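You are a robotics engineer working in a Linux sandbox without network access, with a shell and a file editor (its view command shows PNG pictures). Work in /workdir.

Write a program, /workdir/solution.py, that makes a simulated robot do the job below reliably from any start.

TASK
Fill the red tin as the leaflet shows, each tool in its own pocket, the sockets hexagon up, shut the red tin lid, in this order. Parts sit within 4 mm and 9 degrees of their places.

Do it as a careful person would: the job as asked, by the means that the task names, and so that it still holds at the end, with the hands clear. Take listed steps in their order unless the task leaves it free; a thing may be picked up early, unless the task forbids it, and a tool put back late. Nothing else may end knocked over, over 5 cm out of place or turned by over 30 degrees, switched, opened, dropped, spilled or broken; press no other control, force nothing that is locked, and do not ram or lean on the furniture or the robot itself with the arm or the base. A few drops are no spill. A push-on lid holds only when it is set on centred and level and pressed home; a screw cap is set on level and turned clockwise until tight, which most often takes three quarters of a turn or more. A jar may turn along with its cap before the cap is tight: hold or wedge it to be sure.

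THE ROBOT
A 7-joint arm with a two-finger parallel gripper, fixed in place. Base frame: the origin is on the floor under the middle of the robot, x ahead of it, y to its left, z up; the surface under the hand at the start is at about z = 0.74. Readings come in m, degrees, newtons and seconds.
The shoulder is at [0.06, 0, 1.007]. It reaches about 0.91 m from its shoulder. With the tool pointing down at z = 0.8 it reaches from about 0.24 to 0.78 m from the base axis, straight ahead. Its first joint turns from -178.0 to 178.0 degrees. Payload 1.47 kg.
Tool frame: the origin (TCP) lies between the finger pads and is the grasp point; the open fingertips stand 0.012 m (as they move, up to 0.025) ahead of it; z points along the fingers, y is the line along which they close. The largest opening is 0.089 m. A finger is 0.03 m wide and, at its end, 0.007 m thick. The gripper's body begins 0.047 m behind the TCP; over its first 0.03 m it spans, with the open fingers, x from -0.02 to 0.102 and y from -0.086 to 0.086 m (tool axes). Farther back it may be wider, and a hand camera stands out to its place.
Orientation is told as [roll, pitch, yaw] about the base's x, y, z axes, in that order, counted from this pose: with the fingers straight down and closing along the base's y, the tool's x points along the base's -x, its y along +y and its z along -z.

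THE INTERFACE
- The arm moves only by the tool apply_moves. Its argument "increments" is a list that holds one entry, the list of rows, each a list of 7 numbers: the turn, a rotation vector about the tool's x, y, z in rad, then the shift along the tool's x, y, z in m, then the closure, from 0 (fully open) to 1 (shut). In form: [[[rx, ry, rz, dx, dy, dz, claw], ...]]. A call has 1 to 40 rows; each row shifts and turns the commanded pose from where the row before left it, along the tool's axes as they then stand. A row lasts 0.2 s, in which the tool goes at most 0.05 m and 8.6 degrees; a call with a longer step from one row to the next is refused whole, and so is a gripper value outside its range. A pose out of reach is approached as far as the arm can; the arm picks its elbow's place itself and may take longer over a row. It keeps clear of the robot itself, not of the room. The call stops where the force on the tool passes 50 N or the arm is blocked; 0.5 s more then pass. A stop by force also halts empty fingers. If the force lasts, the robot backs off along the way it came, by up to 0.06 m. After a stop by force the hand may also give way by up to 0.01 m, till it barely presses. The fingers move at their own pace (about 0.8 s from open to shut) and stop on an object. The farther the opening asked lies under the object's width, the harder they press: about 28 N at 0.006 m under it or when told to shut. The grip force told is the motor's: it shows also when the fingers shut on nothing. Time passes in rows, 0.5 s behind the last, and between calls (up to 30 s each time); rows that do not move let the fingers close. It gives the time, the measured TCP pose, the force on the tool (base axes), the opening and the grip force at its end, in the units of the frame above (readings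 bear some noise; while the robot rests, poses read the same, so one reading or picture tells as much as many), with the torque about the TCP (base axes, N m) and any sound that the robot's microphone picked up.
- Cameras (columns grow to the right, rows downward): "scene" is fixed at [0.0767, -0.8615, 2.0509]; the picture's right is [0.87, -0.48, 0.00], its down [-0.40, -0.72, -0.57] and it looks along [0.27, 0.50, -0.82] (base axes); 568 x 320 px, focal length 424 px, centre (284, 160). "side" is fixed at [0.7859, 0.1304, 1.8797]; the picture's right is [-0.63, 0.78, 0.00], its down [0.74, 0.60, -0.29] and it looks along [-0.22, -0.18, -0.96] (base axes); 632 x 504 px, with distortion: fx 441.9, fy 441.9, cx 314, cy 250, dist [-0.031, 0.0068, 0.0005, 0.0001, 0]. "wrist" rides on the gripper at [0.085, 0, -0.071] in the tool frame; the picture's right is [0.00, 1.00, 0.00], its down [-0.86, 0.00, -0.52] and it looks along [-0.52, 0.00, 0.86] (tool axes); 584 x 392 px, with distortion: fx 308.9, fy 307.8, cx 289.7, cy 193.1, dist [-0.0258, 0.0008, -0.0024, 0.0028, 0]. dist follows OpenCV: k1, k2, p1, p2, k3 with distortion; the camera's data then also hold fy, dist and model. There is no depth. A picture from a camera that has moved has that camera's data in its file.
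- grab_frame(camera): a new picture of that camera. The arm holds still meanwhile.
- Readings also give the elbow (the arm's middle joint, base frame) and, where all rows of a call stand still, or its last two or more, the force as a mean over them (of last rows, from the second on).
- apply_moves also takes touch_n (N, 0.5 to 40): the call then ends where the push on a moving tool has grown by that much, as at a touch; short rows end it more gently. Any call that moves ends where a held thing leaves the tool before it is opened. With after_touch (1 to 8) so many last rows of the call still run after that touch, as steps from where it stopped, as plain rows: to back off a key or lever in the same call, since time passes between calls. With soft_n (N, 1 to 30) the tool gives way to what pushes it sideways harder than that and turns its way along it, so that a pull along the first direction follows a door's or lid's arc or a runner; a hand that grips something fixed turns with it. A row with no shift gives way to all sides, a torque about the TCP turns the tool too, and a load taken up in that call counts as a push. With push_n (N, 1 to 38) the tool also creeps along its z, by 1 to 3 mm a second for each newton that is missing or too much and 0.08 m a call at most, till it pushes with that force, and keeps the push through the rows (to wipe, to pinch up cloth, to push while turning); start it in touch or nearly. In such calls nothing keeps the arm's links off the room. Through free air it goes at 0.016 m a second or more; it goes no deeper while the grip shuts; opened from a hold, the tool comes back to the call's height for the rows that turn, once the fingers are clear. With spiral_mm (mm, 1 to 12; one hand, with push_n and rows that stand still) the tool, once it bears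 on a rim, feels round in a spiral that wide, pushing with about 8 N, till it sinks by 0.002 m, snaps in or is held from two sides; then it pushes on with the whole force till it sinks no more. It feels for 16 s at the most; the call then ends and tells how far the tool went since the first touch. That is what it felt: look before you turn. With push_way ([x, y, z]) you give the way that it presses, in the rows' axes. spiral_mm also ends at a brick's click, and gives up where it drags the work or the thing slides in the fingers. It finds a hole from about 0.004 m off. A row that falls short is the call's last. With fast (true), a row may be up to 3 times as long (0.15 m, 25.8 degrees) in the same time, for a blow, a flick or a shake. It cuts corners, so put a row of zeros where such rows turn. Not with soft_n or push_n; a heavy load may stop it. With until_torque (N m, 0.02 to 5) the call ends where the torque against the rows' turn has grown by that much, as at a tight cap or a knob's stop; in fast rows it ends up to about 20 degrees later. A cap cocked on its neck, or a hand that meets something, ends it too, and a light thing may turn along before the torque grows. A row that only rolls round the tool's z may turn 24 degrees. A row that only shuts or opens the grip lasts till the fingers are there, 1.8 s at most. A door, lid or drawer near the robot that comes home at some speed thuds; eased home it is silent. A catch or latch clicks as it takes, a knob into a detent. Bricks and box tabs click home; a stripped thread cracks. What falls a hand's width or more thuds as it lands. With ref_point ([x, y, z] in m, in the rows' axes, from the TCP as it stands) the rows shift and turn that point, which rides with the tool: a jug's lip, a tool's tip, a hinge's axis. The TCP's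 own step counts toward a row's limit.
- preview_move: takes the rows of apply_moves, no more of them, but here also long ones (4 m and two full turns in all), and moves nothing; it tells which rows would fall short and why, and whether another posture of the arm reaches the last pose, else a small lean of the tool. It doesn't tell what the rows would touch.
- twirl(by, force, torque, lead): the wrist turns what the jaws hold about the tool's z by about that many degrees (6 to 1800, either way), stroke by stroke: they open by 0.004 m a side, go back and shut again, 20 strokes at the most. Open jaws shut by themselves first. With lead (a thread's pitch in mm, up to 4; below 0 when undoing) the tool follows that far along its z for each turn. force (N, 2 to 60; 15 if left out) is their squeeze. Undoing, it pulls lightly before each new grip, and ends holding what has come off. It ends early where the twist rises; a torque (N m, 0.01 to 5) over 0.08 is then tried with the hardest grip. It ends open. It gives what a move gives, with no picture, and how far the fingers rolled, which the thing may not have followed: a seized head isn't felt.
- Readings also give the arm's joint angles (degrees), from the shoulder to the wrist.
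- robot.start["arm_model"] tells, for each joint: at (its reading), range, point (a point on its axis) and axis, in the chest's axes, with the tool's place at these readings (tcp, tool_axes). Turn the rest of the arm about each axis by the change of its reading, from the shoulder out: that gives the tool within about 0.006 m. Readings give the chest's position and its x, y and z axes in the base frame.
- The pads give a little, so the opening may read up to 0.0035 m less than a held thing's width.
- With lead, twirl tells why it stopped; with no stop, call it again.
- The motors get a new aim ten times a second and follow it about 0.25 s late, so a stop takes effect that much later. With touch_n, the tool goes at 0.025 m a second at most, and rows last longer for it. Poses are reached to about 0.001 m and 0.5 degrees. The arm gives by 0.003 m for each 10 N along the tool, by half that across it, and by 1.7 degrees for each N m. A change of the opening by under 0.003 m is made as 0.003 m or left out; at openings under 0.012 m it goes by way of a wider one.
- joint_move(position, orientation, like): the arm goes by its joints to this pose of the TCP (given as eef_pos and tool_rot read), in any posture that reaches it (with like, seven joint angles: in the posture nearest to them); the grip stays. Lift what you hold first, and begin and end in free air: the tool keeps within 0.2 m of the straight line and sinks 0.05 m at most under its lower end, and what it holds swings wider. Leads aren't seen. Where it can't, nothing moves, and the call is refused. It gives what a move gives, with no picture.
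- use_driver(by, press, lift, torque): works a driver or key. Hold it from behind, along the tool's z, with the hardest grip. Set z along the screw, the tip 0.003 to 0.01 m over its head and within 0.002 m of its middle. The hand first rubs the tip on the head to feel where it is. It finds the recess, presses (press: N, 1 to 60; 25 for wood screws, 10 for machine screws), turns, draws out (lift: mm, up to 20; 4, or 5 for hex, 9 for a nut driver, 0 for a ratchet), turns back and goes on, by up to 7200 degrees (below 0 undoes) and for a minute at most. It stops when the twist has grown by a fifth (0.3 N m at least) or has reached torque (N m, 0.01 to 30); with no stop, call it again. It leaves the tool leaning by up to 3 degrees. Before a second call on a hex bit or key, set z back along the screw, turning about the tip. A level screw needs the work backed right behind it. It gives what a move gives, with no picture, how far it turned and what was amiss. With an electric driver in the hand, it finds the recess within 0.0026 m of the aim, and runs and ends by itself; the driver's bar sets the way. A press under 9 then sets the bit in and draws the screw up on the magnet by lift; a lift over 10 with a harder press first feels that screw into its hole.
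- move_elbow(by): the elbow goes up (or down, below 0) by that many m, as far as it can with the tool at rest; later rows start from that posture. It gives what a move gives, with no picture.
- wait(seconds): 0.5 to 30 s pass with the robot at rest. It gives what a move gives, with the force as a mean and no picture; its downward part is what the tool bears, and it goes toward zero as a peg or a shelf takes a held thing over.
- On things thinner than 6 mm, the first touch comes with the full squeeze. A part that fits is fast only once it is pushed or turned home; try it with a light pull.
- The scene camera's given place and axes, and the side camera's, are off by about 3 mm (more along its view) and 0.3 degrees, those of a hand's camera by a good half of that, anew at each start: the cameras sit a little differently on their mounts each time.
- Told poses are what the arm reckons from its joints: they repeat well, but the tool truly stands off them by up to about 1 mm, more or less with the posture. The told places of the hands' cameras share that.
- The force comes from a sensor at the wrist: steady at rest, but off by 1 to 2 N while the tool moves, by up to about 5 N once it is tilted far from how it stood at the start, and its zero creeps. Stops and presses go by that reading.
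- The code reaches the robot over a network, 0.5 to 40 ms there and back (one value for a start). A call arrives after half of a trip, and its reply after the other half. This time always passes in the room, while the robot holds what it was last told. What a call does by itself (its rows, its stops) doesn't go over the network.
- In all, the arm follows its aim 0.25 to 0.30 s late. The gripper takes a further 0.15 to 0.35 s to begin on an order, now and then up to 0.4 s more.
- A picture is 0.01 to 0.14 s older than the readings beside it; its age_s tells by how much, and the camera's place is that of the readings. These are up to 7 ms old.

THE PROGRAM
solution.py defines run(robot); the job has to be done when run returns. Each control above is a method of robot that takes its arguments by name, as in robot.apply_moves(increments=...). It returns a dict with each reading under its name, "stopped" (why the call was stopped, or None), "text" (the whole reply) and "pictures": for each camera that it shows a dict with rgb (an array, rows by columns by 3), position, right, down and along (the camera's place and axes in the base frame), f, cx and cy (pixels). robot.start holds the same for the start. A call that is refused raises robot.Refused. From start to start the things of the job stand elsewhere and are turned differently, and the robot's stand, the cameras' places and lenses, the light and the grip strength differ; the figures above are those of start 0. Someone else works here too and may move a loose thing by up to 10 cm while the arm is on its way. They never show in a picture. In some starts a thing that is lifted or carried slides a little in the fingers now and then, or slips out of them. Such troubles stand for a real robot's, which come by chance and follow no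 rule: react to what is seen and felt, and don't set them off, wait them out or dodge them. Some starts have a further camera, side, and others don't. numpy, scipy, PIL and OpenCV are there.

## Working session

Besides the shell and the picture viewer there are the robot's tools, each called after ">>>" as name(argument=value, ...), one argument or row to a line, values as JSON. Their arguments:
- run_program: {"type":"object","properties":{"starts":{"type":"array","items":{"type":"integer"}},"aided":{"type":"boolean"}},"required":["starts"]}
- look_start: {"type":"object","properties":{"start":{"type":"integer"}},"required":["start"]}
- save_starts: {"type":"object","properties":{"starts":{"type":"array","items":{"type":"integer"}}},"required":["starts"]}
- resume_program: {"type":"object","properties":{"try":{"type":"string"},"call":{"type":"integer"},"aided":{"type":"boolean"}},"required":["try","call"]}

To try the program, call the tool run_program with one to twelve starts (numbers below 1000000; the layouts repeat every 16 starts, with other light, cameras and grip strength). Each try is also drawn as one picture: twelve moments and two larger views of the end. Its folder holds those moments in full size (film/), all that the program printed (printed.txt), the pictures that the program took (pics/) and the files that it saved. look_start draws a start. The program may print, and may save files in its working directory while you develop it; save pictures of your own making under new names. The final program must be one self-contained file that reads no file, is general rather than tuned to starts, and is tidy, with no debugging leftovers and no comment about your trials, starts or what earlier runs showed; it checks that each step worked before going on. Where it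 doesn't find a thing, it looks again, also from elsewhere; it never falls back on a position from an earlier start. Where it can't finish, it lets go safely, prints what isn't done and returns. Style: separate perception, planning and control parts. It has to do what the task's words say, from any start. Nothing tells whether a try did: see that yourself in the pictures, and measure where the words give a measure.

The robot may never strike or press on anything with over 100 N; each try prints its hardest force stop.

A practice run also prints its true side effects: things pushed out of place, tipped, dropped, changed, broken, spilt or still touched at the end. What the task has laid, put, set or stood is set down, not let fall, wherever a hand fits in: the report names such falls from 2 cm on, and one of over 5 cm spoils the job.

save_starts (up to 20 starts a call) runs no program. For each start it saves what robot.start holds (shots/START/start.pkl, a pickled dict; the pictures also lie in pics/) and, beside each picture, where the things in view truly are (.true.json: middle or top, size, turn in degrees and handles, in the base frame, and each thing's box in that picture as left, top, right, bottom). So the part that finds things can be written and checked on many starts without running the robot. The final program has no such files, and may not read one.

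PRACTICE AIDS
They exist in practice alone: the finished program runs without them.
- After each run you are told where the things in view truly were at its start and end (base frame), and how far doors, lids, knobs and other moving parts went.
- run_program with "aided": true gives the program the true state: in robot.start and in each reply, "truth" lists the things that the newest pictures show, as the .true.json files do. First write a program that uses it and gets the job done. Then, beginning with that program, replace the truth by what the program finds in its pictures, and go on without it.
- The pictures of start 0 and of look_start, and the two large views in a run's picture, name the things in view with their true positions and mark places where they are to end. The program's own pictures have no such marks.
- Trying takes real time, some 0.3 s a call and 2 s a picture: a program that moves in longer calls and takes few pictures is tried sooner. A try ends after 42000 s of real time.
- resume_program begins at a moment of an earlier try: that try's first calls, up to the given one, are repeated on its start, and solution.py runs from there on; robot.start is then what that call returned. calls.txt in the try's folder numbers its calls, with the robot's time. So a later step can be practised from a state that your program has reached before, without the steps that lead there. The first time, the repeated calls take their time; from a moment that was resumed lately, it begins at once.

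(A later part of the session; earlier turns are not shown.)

View /tmp/o.png

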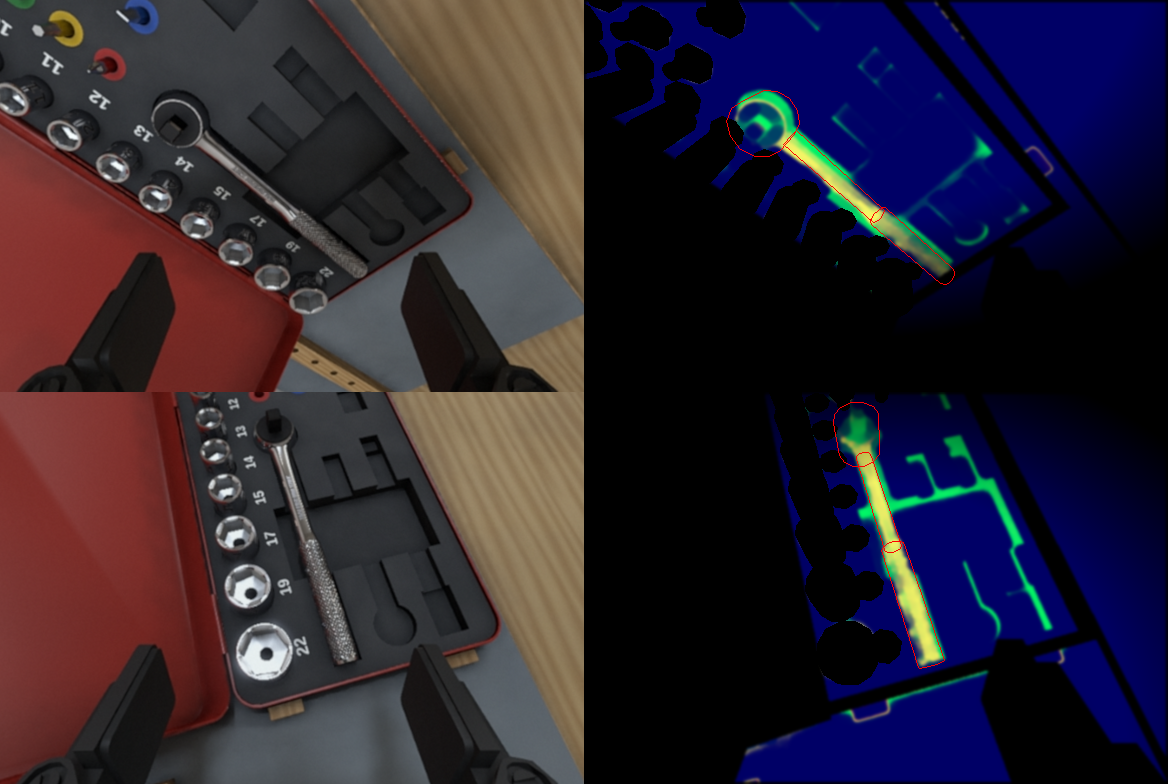

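```bash
cd /workdir && ls && wc -l src/* dev/* && cat dev/build.sh && cat src/a_geometry* src/b_kit*
```

```text
__pycache__
dev
pics
runs
shots
solution.py
src
start0
view
     144 src/a_geometry.py
     156 src/b_kit.py
     185 src/c_views.py
     179 src/d_evidence.py
     185 src/e_parts.py
     197 src/f_details.py
     388 src/p_planning.py
      96 src/r_arm.py
     317 src/s_job.py
      74 src/t_lid.py
      12 dev/an.sh
      14 dev/anom.py
      53 dev/ba.py
      62 dev/base.py
       2 dev/build.sh
       5 dev/cal.pkl
      23 dev/cam.py
       7 dev/ed.py
      31 dev/exp1.py
      96 dev/exp2.py
      28 dev/exp3.py
      15 dev/fing.py
       1 dev/he0.npy
      50 dev/lib.py
       6 dev/lidtest.py
       1 dev/log.sh
      23 dev/meas.py
      14 dev/mont.py
   40776 dev/ortho.npy
       3 dev/sh.sh
      15 dev/show.py
      84 dev/spy.py
      12 dev/t_cal.py
      40 dev/t_close.py
      20 dev/t_det.py
      37 dev/t_end.py
      12 dev/t_ev.py
      12 dev/t_fg.py
       9 dev/t_look.py
       6 dev/t_mask.py
       9 dev/t_ortho.py
      35 dev/t_plan.py
      26 dev/t_plan2.py
      16 dev/t_plan3.py
      19 dev/t_prof.py
       7 dev/t_q.py
      14 dev/t_ridge.py
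      19 dev/t_rim.py
      15 dev/t_seat.py
      15 dev/t_slide.py
      50 dev/t_study.py
      18 dev/t_top.py
      10 dev/t_top2.py
       8 dev/t_w.py
      15 dev/t_why.py
      21 dev/t_zoom.py
   43687 total
#!/bin/sh
cd /workdir; cat src/[a-y]_*.py $@ > solution.py; python3 -m py_compile solution.py && (python3 -m pyflakes solution.py 2>/dev/null; wc -l solution.py)
"""Fill the red tin as its leaflet shows, then shut the lid.

The file has five parts: geometry, the kit's dimensions, perception (pictures to poses),
planning (poses to grips and routes) and control (the arm and the job itself).
Lengths are in metres, angles in degrees, forces in newtons.
"""
from contextlib import suppress
from copy import copy
from dataclasses import dataclass, field, replace
from functools import cache, cached_property
from itertools import islice, product

import cv2
import numpy as np
from scipy import ndimage
from scipy.optimize import least_squares, linear_sum_assignment
from scipy.spatial.transform import Rotation

# ======================================================================================
# Geometry
# ======================================================================================

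MM = 0.001
UP = np.array([0.0, 0.0, 1.0])
FINGERS_DOWN = np.diag([-1.0, 1.0, -1.0])


def unit(v):
    return v / np.maximum(np.linalg.norm(v, axis=-1, keepdims=True), 1e-12)


def dot(a, b):
    return np.sum(a * b, axis=-1)


def angle_between(a, b):
    return np.degrees(np.arccos(np.clip(dot(unit(a), unit(b)), -1, 1)))


def wrapped(degrees):
    return (degrees + 180) % 360 - 180


def turn(axis, degrees):
    return Rotation.from_rotvec(np.asarray(axis, float) * np.radians(degrees)).as_matrix()


def attitude(yaw, pitch=0.0, roll=0.0):
    """The tool's axes for the robot's angles; a positive pitch raises the camera's side."""
    return Rotation.from_euler("xyz", [roll, pitch, yaw], degrees=True).as_matrix() @ FINGERS_DOWN


def angles_of(axes):
    """Yaw, pitch and roll of the tool's axes."""
    return Rotation.from_matrix(axes @ FINGERS_DOWN).as_euler("xyz", degrees=True)[::-1]


def circle(count):
    """Level unit vectors, evenly spread."""
    angles = np.arange(count) * 2 * np.pi / count
    return np.column_stack([np.cos(angles), np.sin(angles), 0 * angles])


def level_normal(axis):
    """A level direction at right angles to each axis."""
    return unit(np.cross(UP, axis) + [0, 1e-9, 0])


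@dataclass(frozen=True, eq=False)
class Pose:
    """A frame: its origin and, as columns, its axes."""
    p: np.ndarray
    R: np.ndarray

    @staticmethod
    def along(centre, axis):
        """The frame whose x runs along the axis and whose y is level."""
        x = unit(np.asarray(axis, float))
        y = level_normal(x)
        return Pose(np.asarray(centre, float), np.column_stack([x, y, np.cross(x, y)]))

    def __matmul__(self, other):
        return Pose(self.point(other.p), self.R @ other.R)

    def inverse(self):
        return Pose(-self.p @ self.R, self.R.T)

    def point(self, local):
        return self.p + np.asarray(local, float) @ self.R.T

    def local(self, world):
        return (np.asarray(world, float) - self.p) @ self.R

    def moved(self, shift):
        return Pose(self.p + shift, self.R)

    @property
    def x(self):
        return self.R[:, 0]

    @property
    def y(self):
        return self.R[:, 1]

    @property
    def z(self):
        return self.R[:, 2]


@dataclass(frozen=True, eq=False)
class Solid:
    """A box, or a cylinder along its frame's x."""
    frame: Pose
    half: np.ndarray
    round: bool = False

    @staticmethod
    def between(frame, low, high, round=False):
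        low, high = np.array(low, float), np.array(high, float)
        return Solid(Pose(frame.point((low + high) / 2), frame.R), (high - low) / 2, round)

    def grown(self, by):
        return replace(self, half=self.half + by)

    def corners(self):
        across = circle(12)[:, :2] if self.round else list(product((-1, 1), repeat=2))
        return self.frame.point(self.half * [(end, y, z) for end in (-1, 1) for y, z in across])

    def distance(self, points):
        """Signed distance of points from the surface."""
        q = np.abs(self.frame.local(points))
        if self.round:
            gap = np.stack([q[..., 0] - self.half[0], np.hypot(q[..., 1], q[..., 2]) - self.half[1]], -1)
        else:
            gap = q - self.half
        return np.linalg.norm(np.maximum(gap, 0), axis=-1) + np.minimum(gap.max(-1), 0)

    def met_by(self, origin, rays):
        """Which rays from the origin pass through the solid's box."""
        start, heading = self.frame.local(origin), rays @ self.frame.R + 1e-9
        middle, spread = -start / heading, self.half / np.abs(heading)
        return np.maximum((middle - spread).max(-1), 0) < (middle + spread).min(-1)


# ======================================================================================
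# The kit. Places are given in the tin's frame: the origin lies in the middle of the
# foam's top, u runs toward the hinge, v along it, and w upward.
# ======================================================================================

NOMINAL_TABLE_Z = 0.74
TABLE_W, BOARD_W, RIM_W = -29.3 * MM, -17.3 * MM, 2.7 * MM
TIN_HALF = np.array([80, 146]) * MM
BOARD_MIDDLE, BOARD_HALF = np.array([62, 0]) * MM, np.array([160, 360]) * MM
TROUGH, TROUGH_W = np.array([-68.0, 31.0, 26.0, 79.5]) * MM, -10 * MM     # room for the fingers: its u and v limits
LEAFLET_FOOT_U, LEAFLET_LEAN, WALL_U, WALL_V = 228 * MM, 28.0, 430 * MM, 605 * MM
LEAFLET_FROM_V = 170 * MM
RACK_HEIGHT, REST_HEIGHT = 12 * MM, 15 * MM       # of the wooden fittings on the board
RACK_LENGTH = 60 * MM                             # a fitting longer than this is the rack for the bits
HINGE = np.array([81 * MM, 0, RIM_W])
LID_OPEN, LID_LENGTH, LID_DEPTH = 130.0, 161 * MM, 24.2 * MM
TAB, TAB_WIDTH = np.array([-167.5, 0, 5]) * MM, 34 * MM     # the tab, in the lid's frame

# Size, outer diameter, diameter along the middle of the rim, v of the pocket and v of its printed number, in mm.
SOCKET_TABLE = ((22, 29.7, 27.7, 119.7, 119.76), (19, 26.1, 24.05, 81.9, 81.54), (17, 23.7, 21.55, 47.2, 47.34),
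                (15, 21.4, 19.2, 14.9, 14.52), (14, 20.1, 18.0, -15.6, -16.03), (13, 18.8, 16.65, -44.8, -45.26),
                (12, 17.8, 15.55, -72.85, -73.22), (11, 17.0, 14.5, -100.05, -100.11), (10, 16.2, 13.5, -126.4, -126.85))
SOCKET_U, NUMBER_U = 57.9, 37.4
RING_TABLE = {"red": (16, -78), "yellow": (16, -102), "green": (16, -126),
              "blue": (-16, -78), "orange": (-16, -102), "white": (-16, -126)}
RING_RADIUS, RING_HOLE = 8 * MM, 4.05 * MM
NUMBER_MARKS = np.array([(NUMBER_U, row[-1], 0) for row in SOCKET_TABLE]) * MM
RING_MARKS = np.array([(u, v, 0) for u, v in RING_TABLE.values()]) * MM
MARKS = np.vstack([NUMBER_MARKS, RING_MARKS])


@dataclass(frozen=True, eq=False)
class Kind:
    """One tool of the set. Its own x axis points to the hexagon, tip, head or collar."""
    name: str
    family: str
    body: np.ndarray        # cylinders along the axis: from, to, radius
    seat: Pose              # where it belongs, in the tin's frame
    sink: float             # how deep it lies in the foam there
    grip_width: float       # the opening read when it is held
    grip_at: float = 0.0    # where along the axis a long tool is held
    head: tuple = ()        # a ratchet's head: place along the axis, radius, half height
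    ring: float = 0.0       # a socket's diameter along the middle of its rim
    colour: str = ""

    @property
    def upright(self):
        return self.family in ("socket", "bit")

    @property
    def half_length(self):
        return -self.body[0, 0]

    @property
    def radius(self):
        return self.body[:, 2].max()


def make_kind(name, family, body, centre, axis, sink, grip_width, grip_at=0, head=(), **more):
    return Kind(name, family, np.array(body, float) * MM, Pose.along(np.array(centre) * MM, axis),
                sink * MM, grip_width * MM, grip_at * MM, tuple(x * MM for x in head), **more)


SOCKETS = [make_kind(f"{size} mm socket", "socket", [(-15, 15, d / 2)], (SOCKET_U, v, 3), UP, 12, d + 0.1, ring=ring * MM)
           for size, d, ring, v, _ in SOCKET_TABLE]
BITS = [make_kind(f"{colour} bit", "bit", [(-15, 4.5, 3.5), (4.5, 15, 2.3)], (u, v, 5), UP, 10, 6.8, colour=colour)
        for colour, (u, v) in RING_TABLE.items()]
RATCHETS = [make_kind("large ratchet", "ratchet", [(-92.5, -17, 7.5), (-17, 61, 5.7)], (13.9, 42.5, -1),
                      (0, -1, 0), 8.5, 14.9, -20.5, (76.5, 16, 7.5)),
            make_kind("small ratchet", "ratchet", [(-70, -13, 6), (-13, 46, 4.6)], (-20.05, 63.6, -1),
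                      (0, 1, 0), 7, 11.9, -20, (58, 12, 6))]
EXTENSIONS = [make_kind("long extension", "extension", [(-75, -64, 4.9), (-64, 51, 5.6), (51, 75, 8.65)],
                        (-51.9, 59.8, -0.3), (0, 1, 0), 9, 10.8, -3),
              make_kind("short extension", "extension", [(-37.5, -26.5, 4.9), (-26.5, 13.5, 5.6), (13.5, 37.5, 8.65)],
                        (-51.9, -79.5, -0.3), (0, 1, 0), 9, 10.8, -6)]
LEAFLET_ORDER = SOCKETS + BITS + RATCHETS + EXTENSIONS


@dataclass(frozen=True, eq=False)
class Part:
    """A tool and where it is."""
    kind: Kind
    pose: Pose

    @property
    def standing(self):
        return abs(self.pose.x[2]) > 0.8

    @property
    def fallen(self):
        """Whether a socket or bit lies on its side or stands on its head."""
        return self.kind.upright and self.pose.x[2] <= 0.8

    def reversed(self):
        return Part(self.kind, Pose.along(self.pose.p, -self.pose.x))

    def at_home(self, tin):
        """Whether it is down in its pocket, the right way round."""
        seat = tin @ self.kind.seat
        off = self.pose.p - seat.p
        tilt = angle_between(self.pose.x, seat.x)
        return np.linalg.norm(off[:2]) < 4 * MM and -5 * MM < off[2] < 3 * MM and np.radians(tilt) * self.kind.half_length < 4 * MM


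def part_solids(part):
    """Cylinders that make up a part."""
    solids = [Solid.between(part.pose, (a, -r, -r), (b, r, r), round=True) for a, b, r in part.kind.body]
    if part.kind.head:
        place, radius, half = part.kind.head
        drive = part.pose @ Pose(np.array([place, 0, 0]), turn((0, 1, 0), -90))
        solids.append(Solid.between(drive, (-half, -radius, -radius), (21 * MM, radius, radius), round=True))
    return solids


def floor_level(uv, foam=0.0):
    """The w of the foam, the board or the table at these places of the tin's frame."""
    uv = np.asarray(uv)[..., :2]
    in_tin = np.all(np.abs(uv) < TIN_HALF, axis=-1)
    on_board = np.all(np.abs(uv - BOARD_MIDDLE) < BOARD_HALF, axis=-1)
    return np.where(in_tin, foam, np.where(on_board, BOARD_W, TABLE_W))


def lid_frame(tin, angle):
    """The lid at an angle: x runs from its free edge to the hinge, z out of its top."""
    return tin @ Pose(HINGE, turn((0, 1, 0), angle))


def board_solid(tin):
    return Solid.between(tin, (*(BOARD_MIDDLE - BOARD_HALF), TABLE_W), (*(BOARD_MIDDLE + BOARD_HALF), BOARD_W))


def tin_solid(tin):
    return Solid.between(tin, (*-TIN_HALF, BOARD_W), (*TIN_HALF, RIM_W))


def lid_solid(tin, angle):
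    return Solid.between(lid_frame(tin, angle), (-LID_LENGTH, -TIN_HALF[1], 0), (0, TIN_HALF[1], LID_DEPTH))


def leaflet_solid(tin, v_from=-WALL_V):
    foot = tin @ Pose(np.array([LEAFLET_FOOT_U, 0, TABLE_W]), turn((0, 1, 0), LEAFLET_LEAN))
    return Solid.between(foot, (0, v_from, 0), (0.1, WALL_V, 0.31))


# The hand, in the tool's frame.
FULL_OPENING = 88.8 * MM
PAD_HALF = 15 * MM
CAMERA_MOUNT = np.array([0.0857, 0.0, -0.0713])
CAMERA_LOOKS = unit(np.array([-0.52, 0.0, 0.86]))


def fingertip_reach(opening):
    """How far the fingertips stand ahead of the TCP; they swing on links."""
    return np.sqrt(0.055 ** 2 - (0.035465 - (FULL_OPENING - opening) / 2) ** 2) - 0.0299
```

```bash
cd /workdir && cat src/c_views* src/d_evidence*
```

```text
# ======================================================================================
# Perception: cameras and the tin
# ======================================================================================

class View:
    """A picture, freed of distortion, with its camera. `mount` corrects the told place: shift, then rotation vector."""

    def __init__(self, picture, opening=None, mount=np.zeros(6)):
        self.picture, self.opening = picture, opening
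        left, _, right = np.linalg.svd(np.column_stack([picture["right"], picture["down"], picture["along"]]))
        self.told = Pose(np.array(picture["position"], float), left @ right)
        self.camera = self.corrected(mount)
        self.focal = np.array([picture["f"], picture.get("fy", picture["f"])])
        self.centre = np.array([picture["cx"], picture["cy"]])
        raw = np.asarray(picture["rgb"], np.float32)
        lens = np.array([[self.focal[0], 0, self.centre[0]], [0, self.focal[1], self.centre[1]], [0, 0, 1]])
        bend = np.array(picture.get("dist", np.zeros(5)), float)
        maps = cv2.initUndistortRectifyMap(lens, bend, None, lens, raw.shape[1::-1], cv2.CV_32FC1)
        self.rgb = cv2.remap(raw, *maps, cv2.INTER_CUBIC, borderMode=cv2.BORDER_REPLICATE).clip(0, 255)

    def corrected(self, mount):
        return self.told @ Pose(mount[:3], Rotation.from_rotvec(mount[3:]).as_matrix())

    def project(self, points, camera=None):
        seen = (camera or self.camera).local(points)
        return seen[..., :2] / np.maximum(seen[..., 2:], 0.005) * self.focal + self.centre

    @staticmethod
    def sample(image, pixels):
        """The image's values at the pixels; zero outside it."""
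        flat = np.asarray(pixels, np.float32).reshape(-1, 2)
        grid = np.pad(flat, ((0, -len(flat) % 1024), (0, 0))).reshape(-1, 1024, 2)
        values = cv2.remap(image, grid, None, cv2.INTER_LINEAR).reshape(grid.shape[0] * 1024, -1)
        return values[:len(flat)].reshape(pixels.shape[:-1] + image.shape[2:])

    def at(self, image, points):
        return self.sample(image, self.project(points))

    def cover(self, mask, corners, value=0):
        """Paint the outline of a convex solid into a mask."""
        cv2.fillConvexPoly(mask, cv2.convexHull(np.round(self.project(corners)).astype(np.int32)), value)

    @cached_property
    def free(self):
        """1 where the picture is not hidden by the fingers."""
        mask = np.ones(self.rgb.shape[:2], np.float32)
        if self.opening is not None:
            down = np.cross(CAMERA_LOOKS, (0, 1, 0))
            tool = self.told @ Pose(CAMERA_MOUNT, np.column_stack([(0, 1, 0), down, CAMERA_LOOKS])).inverse()
            tip, gap = fingertip_reach(self.opening), self.opening / 2
            for side, (front, back, inner, outer, half) in product((-1, 1), FINGER_BLOCKS):
                corners = product((-half, half), (side * (gap + inner), side * (gap + outer)), (tip - front, tip - back))
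                self.cover(mask, tool.point(list(corners)))
        return cv2.erode(mask, np.ones((5, 5)), borderValue=0)

    @cached_property
    def rays(self):
        """The line of sight of every pixel."""
        flat = (np.moveaxis(np.indices(self.rgb.shape[:2])[::-1], 0, -1) - self.centre) / self.focal
        return np.dstack([flat, np.ones(flat.shape[:2])]) @ self.camera.R.T

    def shows(self, solid):
        return solid.met_by(self.camera.p, self.rays)

    @cached_property
    def tone(self):
        """Per pixel: lightness, warmth (red against blue) and greenness, on a log scale."""
        red, green, blue = np.moveaxis(np.log(cv2.GaussianBlur(self.rgb, (0, 0), 0.7) + 12), -1, 0)
        return np.dstack([(red + green + blue) / 3, red - blue, green - (red + blue) / 2])

    @cached_property
    def grey(self):
        return self.rgb.mean(axis=2)

    @cached_property
    def brightness(self):
        return self.rgb.max(axis=2)


# A finger as blocks: from and to behind its tip, from and to outside its pad, half width.
FINGER_BLOCKS = np.array([(0, 37, 0, 7.5, 15), (11, 40, 3, 14, 15), (38, 56, 3, 20, 15), (54, 75, 3, 32, 16)]) * MM


def plane_grid(frame, u_range, v_range, step, w=0.0):
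    """Points of a level grid in a frame; rows follow u, columns follow v."""
    u, v = np.meshgrid(np.arange(*u_range, step), np.arange(*v_range, step), indexing="ij")
    return frame.point(np.stack([u, v, np.zeros_like(u) + w], -1))


def foam_pattern(uv):
    """How bright the foam is at these places: dark but for its rings and numbers."""
    from_ring = np.linalg.norm(uv[..., None, :2] - RING_MARKS[:, :2], axis=-1).min(-1)
    on_number = np.all(np.abs(uv[..., None, :2] - NUMBER_MARKS[:, :2]) < (4 * MM, 6 * MM), axis=-1).any(-1)
    return (((from_ring > RING_HOLE) & (from_ring < RING_RADIUS)) + 0.4 * on_number).astype(np.float32)


def find_tin(view):
    """The tin's rough frame from the pattern of its foam, or None."""
    step, radius = 2 * MM, 0.15
    height = NOMINAL_TABLE_Z - TABLE_W
    ground = plane_grid(Pose(np.zeros(3), np.eye(3)), (0.1, 1.05), (-0.9, 0.9), step, height)
    picture = cv2.GaussianBlur(view.at(view.brightness, ground), (0, 0), 1.0)
    picture = np.log(picture + 20)
    flat = plane_grid(Pose(np.zeros(3), np.eye(3)), (-radius, radius), (-radius, radius), step)
    best = (0.0, None)
    for yaw in range(-60, 61, 3):
        local = flat @ turn(UP, yaw)
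        inside = (np.abs(local[..., 1]) < TIN_HALF[1] - 8 * MM) & (np.abs(local[..., 0] - 10 * MM) < 40 * MM)
        pattern = cv2.GaussianBlur(foam_pattern(local), (0, 0), 1.0)
        match = cv2.matchTemplate(picture, pattern, cv2.TM_CCOEFF_NORMED, mask=inside.astype(np.float32))
        match = np.where(np.abs(match) <= 1, match, 0)
        row, column = np.unravel_index(match.argmax(), match.shape)
        if match[row, column] > best[0]:
            best = (match[row, column], Pose(ground[row, column] + (radius, radius, 0), turn(UP, yaw)))
    return best[1] if best[0] > 0.55 else None


def sight_marks(view, tin, wanted, slack=0):
    """The marks on the foam that a view shows whole: their numbers and their pixels.

    Each mark's window is drawn `slack` times onto the bright spot near it before it is measured.
    """
    offsets = plane_grid(Pose(np.zeros(3), np.eye(3)), (-0.011, 0.0111), (-0.011, 0.0111), 0.25 * MM)
    found, pixels = [], []
    for index in wanted:
        if index < len(NUMBER_MARKS):
            size = np.max(np.abs(offsets[..., :2]) / (6.2 * MM, 9 * MM), axis=-1)
        else:
            size = np.linalg.norm(offsets, axis=-1) / (10.5 * MM)
        window, border, place = size < 1, (size < 1) & (size > 0.92), MARKS[index]
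        for _ in range(slack + 1):
            where = view.project(tin.point(place + offsets))
            patch = view.sample(view.brightness, where)
            dark, bright = np.percentile(patch[window], (25, 97))
            weight = np.clip((patch - dark) / max(bright - dark, 1) - 0.15, 0, 0.7) * window
            place = place + np.tensordot(weight, offsets, 2) / max(weight.sum(), 1e-6)
        whole = view.sample(view.free, where)[window].min() > 0.5 and weight[border].mean() < 0.03
        if whole and bright > 1.35 * dark + 10:
            found.append(index)
            pixels.append(view.project(tin.point(place)))
    return found, np.reshape(pixels, (-1, 2))


def nudged(tin, change):
    return Pose(tin.p + change[:3], turn(UP, np.degrees(change[3])) @ tin.R)


def calibrate(views, tin, height=None):
    """The camera's mount and the tin's frame that explain the marks in all views, and the misfit in pixels.

    `height` is the foam's, once it has been felt.
    """
    mount, misfit = np.zeros(6), np.inf
    doubt = np.array([3 * MM] * 3 + [np.radians(0.3)] * 3)
    for slack in (3, 2, 1):
        views = [View(view.picture, view.opening, mount) for view in views]
        sightings = [sight_marks(view, tin, range(len(MARKS)), slack) for view in views]
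        if sum(len(found) for found, _ in sightings) < 20:
            return mount, tin, np.inf

        def errors(x):
            moved = nudged(tin, x[6:])
            gaps = [view.project(moved.point(MARKS[found]), view.corrected(x[:6])) - pixels
                    for view, (found, pixels) in zip(views, sightings)]
            lifted = 0 if height is None else (moved.p[2] - height) / (0.5 * MM)
            return np.r_[np.concatenate(gaps).ravel(), 0.5 * x[:6] / doubt, [lifted] * 20]

        fit = least_squares(errors, np.r_[mount, np.zeros(4)], x_scale=MM, loss="soft_l1", f_scale=0.5)
        mount, tin, misfit = fit.x[:6], nudged(tin, fit.x[6:]), np.median(np.abs(fit.fun))
    return mount, tin, misfit


def relocate_tin(view, tin, wanted):
    """The tin's frame as this one view sees it, which takes out the arm's own error there."""
    found, pixels = sight_marks(view, tin, wanted, slack=2)
    if len(found) < 2:
        return tin
    doubt = np.array([2 * MM, 2 * MM, 0.7 * MM, np.radians(0.3)])

    def errors(x):
        return np.r_[(view.project(nudged(tin, x).point(MARKS[found])) - pixels).ravel(), 0.3 * x / doubt]

    return nudged(tin, least_squares(errors, np.zeros(4), x_scale=MM, loss="cauchy", f_scale=0.5).x)


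# ======================================================================================
# Perception: what in a picture is a tool
# ======================================================================================

BRIGHT, ANY, WOODEN, KNOWN = range(4)
WORK_AREA = np.array([(-0.31, 0.23), (-0.55, 0.55)])      # u and v limits of the search for loose things


@dataclass(frozen=True, eq=False)
class Bench:
    """What stays put: the tin, the tone of the wood, the tones of the foam and its rings, and the fittings."""
    tin: Pose
    wood: np.ndarray = None
    tints: dict = None
    fittings: tuple = ()

    @property
    def racks(self):
        return [fitting for fitting in self.fittings if fitting.half.max() > RACK_LENGTH / 2]

    def floor(self, points, foam=0.0, rack=RACK_HEIGHT):
        """The height of whatever carries a thing at these points."""
        level = self.tin.p[2] + floor_level(self.tin.local(points), foam)
        for solid in self.racks:
            level = level + rack * np.all(np.abs(solid.frame.local(points))[..., :2] < solid.half[:2] - 2 * MM, axis=-1)
        return level

    def stands(self, kind, where):
        """A socket or bit standing there on each level within reach of its foot; a bit in the rack stands in its hole."""
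        foot = where + np.vstack([np.zeros(3), 9 * MM * circle(8)])
        rack = RACK_HEIGHT - kind.sink * (kind.family == "bit")
        levels = np.unique([self.floor(foot, foam, rack) for foam in (0.0, -kind.sink)])
        return [Part(kind, Pose.along(np.r_[where[:2], level + kind.half_length], UP)) for level in levels]


def ground_points(view, tin, w):
    """Where each pixel's ray meets a level of the tin's frame, as u and v."""
    reach = (tin.p[2] + w - view.camera.p[2]) / np.minimum(view.rays[..., 2], -1e-3)
    return tin.local(view.camera.p + view.rays * reach[..., None])[..., :2]


def surfaces(view, tin):
    """Masks of the pixels that would show the table, the board and the foam if nothing lay on them."""
    clear = view.free > 0.5
    for solid in (lid_solid(tin, LID_OPEN), leaflet_solid(tin, LEAFLET_FROM_V)):
        clear &= ~view.shows(solid.grown(4 * MM))
    beside_tin = clear & ~view.shows(tin_solid(tin).grown(2 * MM))
    table = np.all(np.abs(ground_points(view, tin, TABLE_W) - WORK_AREA.mean(1)) < np.ptp(WORK_AREA, axis=1) / 2 + 0.015, -1)
    board = np.all(np.abs(ground_points(view, tin, BOARD_W) - BOARD_MIDDLE) < BOARD_HALF - 2.5 * MM, axis=-1)
    foam = np.all([np.abs(ground_points(view, tin, w)) < TIN_HALF - 5 * MM for w in (0, RIM_W)], axis=(0, -1))
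    return table & beside_tin & ~view.shows(board_solid(tin).grown(2 * MM)), board & beside_tin, foam & clear


def wood_tone(views, tin):
    """The usual tone of the wood in this light."""
    return np.median(np.concatenate([view.tone[surfaces(view, tin)[0]] for view in views]), axis=0)


def foam_tints(views, tin):
    """The tones of the coloured rings, and of the holes in them, in this light."""
    def tint(points):
        seen = [view.at(view.tone, points)[view.at(view.free, points) > 0.5] for view in views]
        return np.median(np.concatenate(seen), axis=0)

    tints = {colour: tint(tin.point(mark + 6 * MM * circle(16))) for colour, mark in zip(RING_TABLE, RING_MARKS)}
    return {**tints, "hole": tint(tin.point(RING_MARKS))}


def backdrop(tone, bare, size):
    """The tone of the bare ground, carried on smoothly under whatever covers it."""
    small = cv2.resize(tone, None, fx=0.25, fy=0.25, interpolation=cv2.INTER_AREA)
    bare = cv2.resize(bare.astype(np.float32), None, fx=0.25, fy=0.25, interpolation=cv2.INTER_AREA) > 0.9
    guess = np.median(small[bare] if bare.any() else small.reshape(-1, 3), axis=0)
    for spread, tolerance in ((4 * size, 3), (2 * size, 3), (size, 2), (size / 2, 2)):
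        unlike = np.linalg.norm((small - guess) / (0.25, 0.08, 0.06), axis=-1) / tolerance
        weight = (bare / (1 + unlike ** 4)).astype(np.float32)
        total = cv2.GaussianBlur(small * weight[..., None], (0, 0), spread / 4)
        guess = (total + 0.03 * guess) / (cv2.GaussianBlur(weight, (0, 0), spread / 4)[..., None] + 0.03)
    return cv2.resize(guess.astype(np.float32), tone.shape[1::-1])


def soft(x):
    """0 well below one, 1 well above it."""
    x = np.maximum(x, 0) ** 4
    return x / (1 + x)


def disc(radius):
    return cv2.getStructuringElement(cv2.MORPH_ELLIPSE, (2 * int(radius) + 1,) * 2)


class Evidence:
    """Per pixel of a view: does it stand out brightly, stand out at all, show a wooden fitting, and does it count?"""

    def __init__(self, view, bench):
        self.view, tin = view, bench.tin
        tone, per_metre = view.tone, view.focal[0] / (view.camera.p[2] - tin.p[2] - BOARD_W)
        slope = np.hypot(*np.gradient(cv2.GaussianBlur(tone[..., 0], (0, 0), 0.8)))
        warmer, greener = np.moveaxis(tone - bench.wood, -1, 0)[1:]
        like_wood = 1 - soft(np.hypot(warmer / np.where(warmer < 0, 0.18, 0.34), greener / 0.13))
        self.maps = np.zeros(tone.shape[:2] + (4,), np.float32)
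        table, board, foam = surfaces(view, tin)
        for mask, scales in ((table, (0.3, 0.2, 0.13)), (board, (0.2, 0.11, 0.1)), (foam, (0.45, 0.25, 0.15))):
            if mask.sum() < 400:
                continue
            busy = (slope > 2.5 * np.median(slope[mask]) + 0.015) & ndimage.binary_erosion(mask, iterations=2)
            busy = cv2.morphologyEx(busy.astype(np.uint8), cv2.MORPH_CLOSE, disc(0.006 * per_metre))
            wooden = like_wood * (mask is board)
            bare = mask & (busy == 0) & (wooden < 0.5)
            ground = backdrop(tone, bare, 0.01 * per_metre)
            dark = soft((ground[..., 0] - tone[..., 0]) / 0.55)
            off, to_lit = (tone - ground) / scales, (np.median(tone[bare if bare.any() else mask], axis=0) - ground) / scales
            off -= to_lit * np.clip(dot(off, to_lit) / (dot(to_lit, to_lit) + 1e-6), 0, 1)[..., None]     # a shadow's edge
            off[..., 0] = np.maximum(off[..., 0], 0)
            bright = soft(np.linalg.norm(off, axis=-1)).astype(np.float32) * cv2.dilate(busy, disc(2))
            bright = cv2.morphologyEx(bright * (1 - wooden) * mask, cv2.MORPH_CLOSE, disc(0.0015 * per_metre))
            filled = cv2.morphologyEx(np.maximum(bright, dark * (1 - wooden) * mask), cv2.MORPH_CLOSE, disc(0.004 * per_metre))
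            layers = [bright, filled * (1 - wooden), wooden, np.ones_like(dark)]
            self.maps[mask] = np.dstack(layers)[mask]
        for rack in bench.racks:
            self.mark_rack(rack, per_metre)
        self.maps = cv2.GaussianBlur(self.maps, (0, 0), 1.3)
        self.maps *= np.clip((-unit(view.rays)[..., 2:] - 0.55) / 0.25, 0, 1).astype(np.float32)      # flat sights tell little
        self.erase([tin.point(mark + 10 * MM * circle(8)) for mark in MARKS])

    def mark_rack(self, rack, per_metre):
        """On the rack's plain top any change of tone stands out, but for its black, empty holes."""
        wooden = cv2.morphologyEx((self.maps[..., WOODEN] > 0.5).astype(np.uint8), cv2.MORPH_CLOSE, disc(0.008 * per_metre))
        top = self.view.shows(Solid(rack.frame.moved(UP * rack.half[2]), np.r_[rack.half[:2] - 2 * MM, 0.1 * MM]))
        top &= cv2.erode(wooden, disc(0.0015 * per_metre + 1)) > 0
        if top.sum() > 200:
            off = self.view.tone - backdrop(self.view.tone, top, 0.02 * per_metre)
            unlike = soft(np.linalg.norm(off / (0.22, 0.14, 0.09), axis=-1))
            hole = soft(-off[..., 0] / 0.85) * (1 - soft(np.hypot(off[..., 1] / 0.75, off[..., 2] / 0.2)))
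            self.maps[top, :WOODEN] = (unlike * (1 - hole))[top, None]

    def erase(self, bodies):
        """Let the pixels that show these convex bodies count for nothing."""
        kept = np.ones(self.maps.shape[:2], np.float32)
        for corners in bodies:
            if self.view.camera.local(corners)[:, 2].min() > 0.02:
                self.view.cover(kept, corners)
        self.maps = self.maps * kept[..., None]

    def without(self, parts):
        """The evidence that these parts leave unexplained."""
        rest = copy(self)
        rest.erase([solid.grown(1.5 * MM).corners() for part in parts for solid in part_solids(part)])
        return rest

    def sees(self, point):
        x, y = self.view.project(point)
        height, width = self.maps.shape[:2]
        return -40 < x < width + 40 and -40 < y < height + 40


def mean_evidence(evidences, points):
    """The layers at points in space, averaged over the views that show them; the last layer counts those views."""
    total = sum(evidence.view.at(evidence.maps, points) for evidence in evidences)
    total[..., :KNOWN] /= np.maximum(total[..., KNOWN:], 1)
    return total


def find_fittings(evidences, tin):
    """Boxes around the wooden rack, rests and stops on the board."""
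    step, low = 1 * MM, BOARD_MIDDLE - BOARD_HALF
    grid = plane_grid(tin, *np.column_stack([low, BOARD_MIDDLE + BOARD_HALF]), step, BOARD_W + 10 * MM)
    wooden = (mean_evidence(evidences, grid)[..., WOODEN] > 0.6).astype(np.uint8)
    wooden = cv2.morphologyEx(cv2.morphologyEx(wooden, cv2.MORPH_OPEN, disc(1)), cv2.MORPH_CLOSE, disc(3))
    fittings = []
    for outline in cv2.findContours(wooden, cv2.RETR_EXTERNAL, cv2.CHAIN_APPROX_NONE)[0]:
        middle, size, angle = cv2.minAreaRect(np.ascontiguousarray(outline[..., ::-1]))
        if cv2.contourArea(outline) > 20:
            height = RACK_HEIGHT if max(size) * step > RACK_LENGTH else REST_HEIGHT
            frame = tin @ Pose(np.r_[low + np.array(middle) * step, BOARD_W + height / 2], turn(UP, angle))
            fittings.append(Solid(frame, np.r_[(np.array(size) + 1) * step, height] / 2))
    return tuple(fittings)
```

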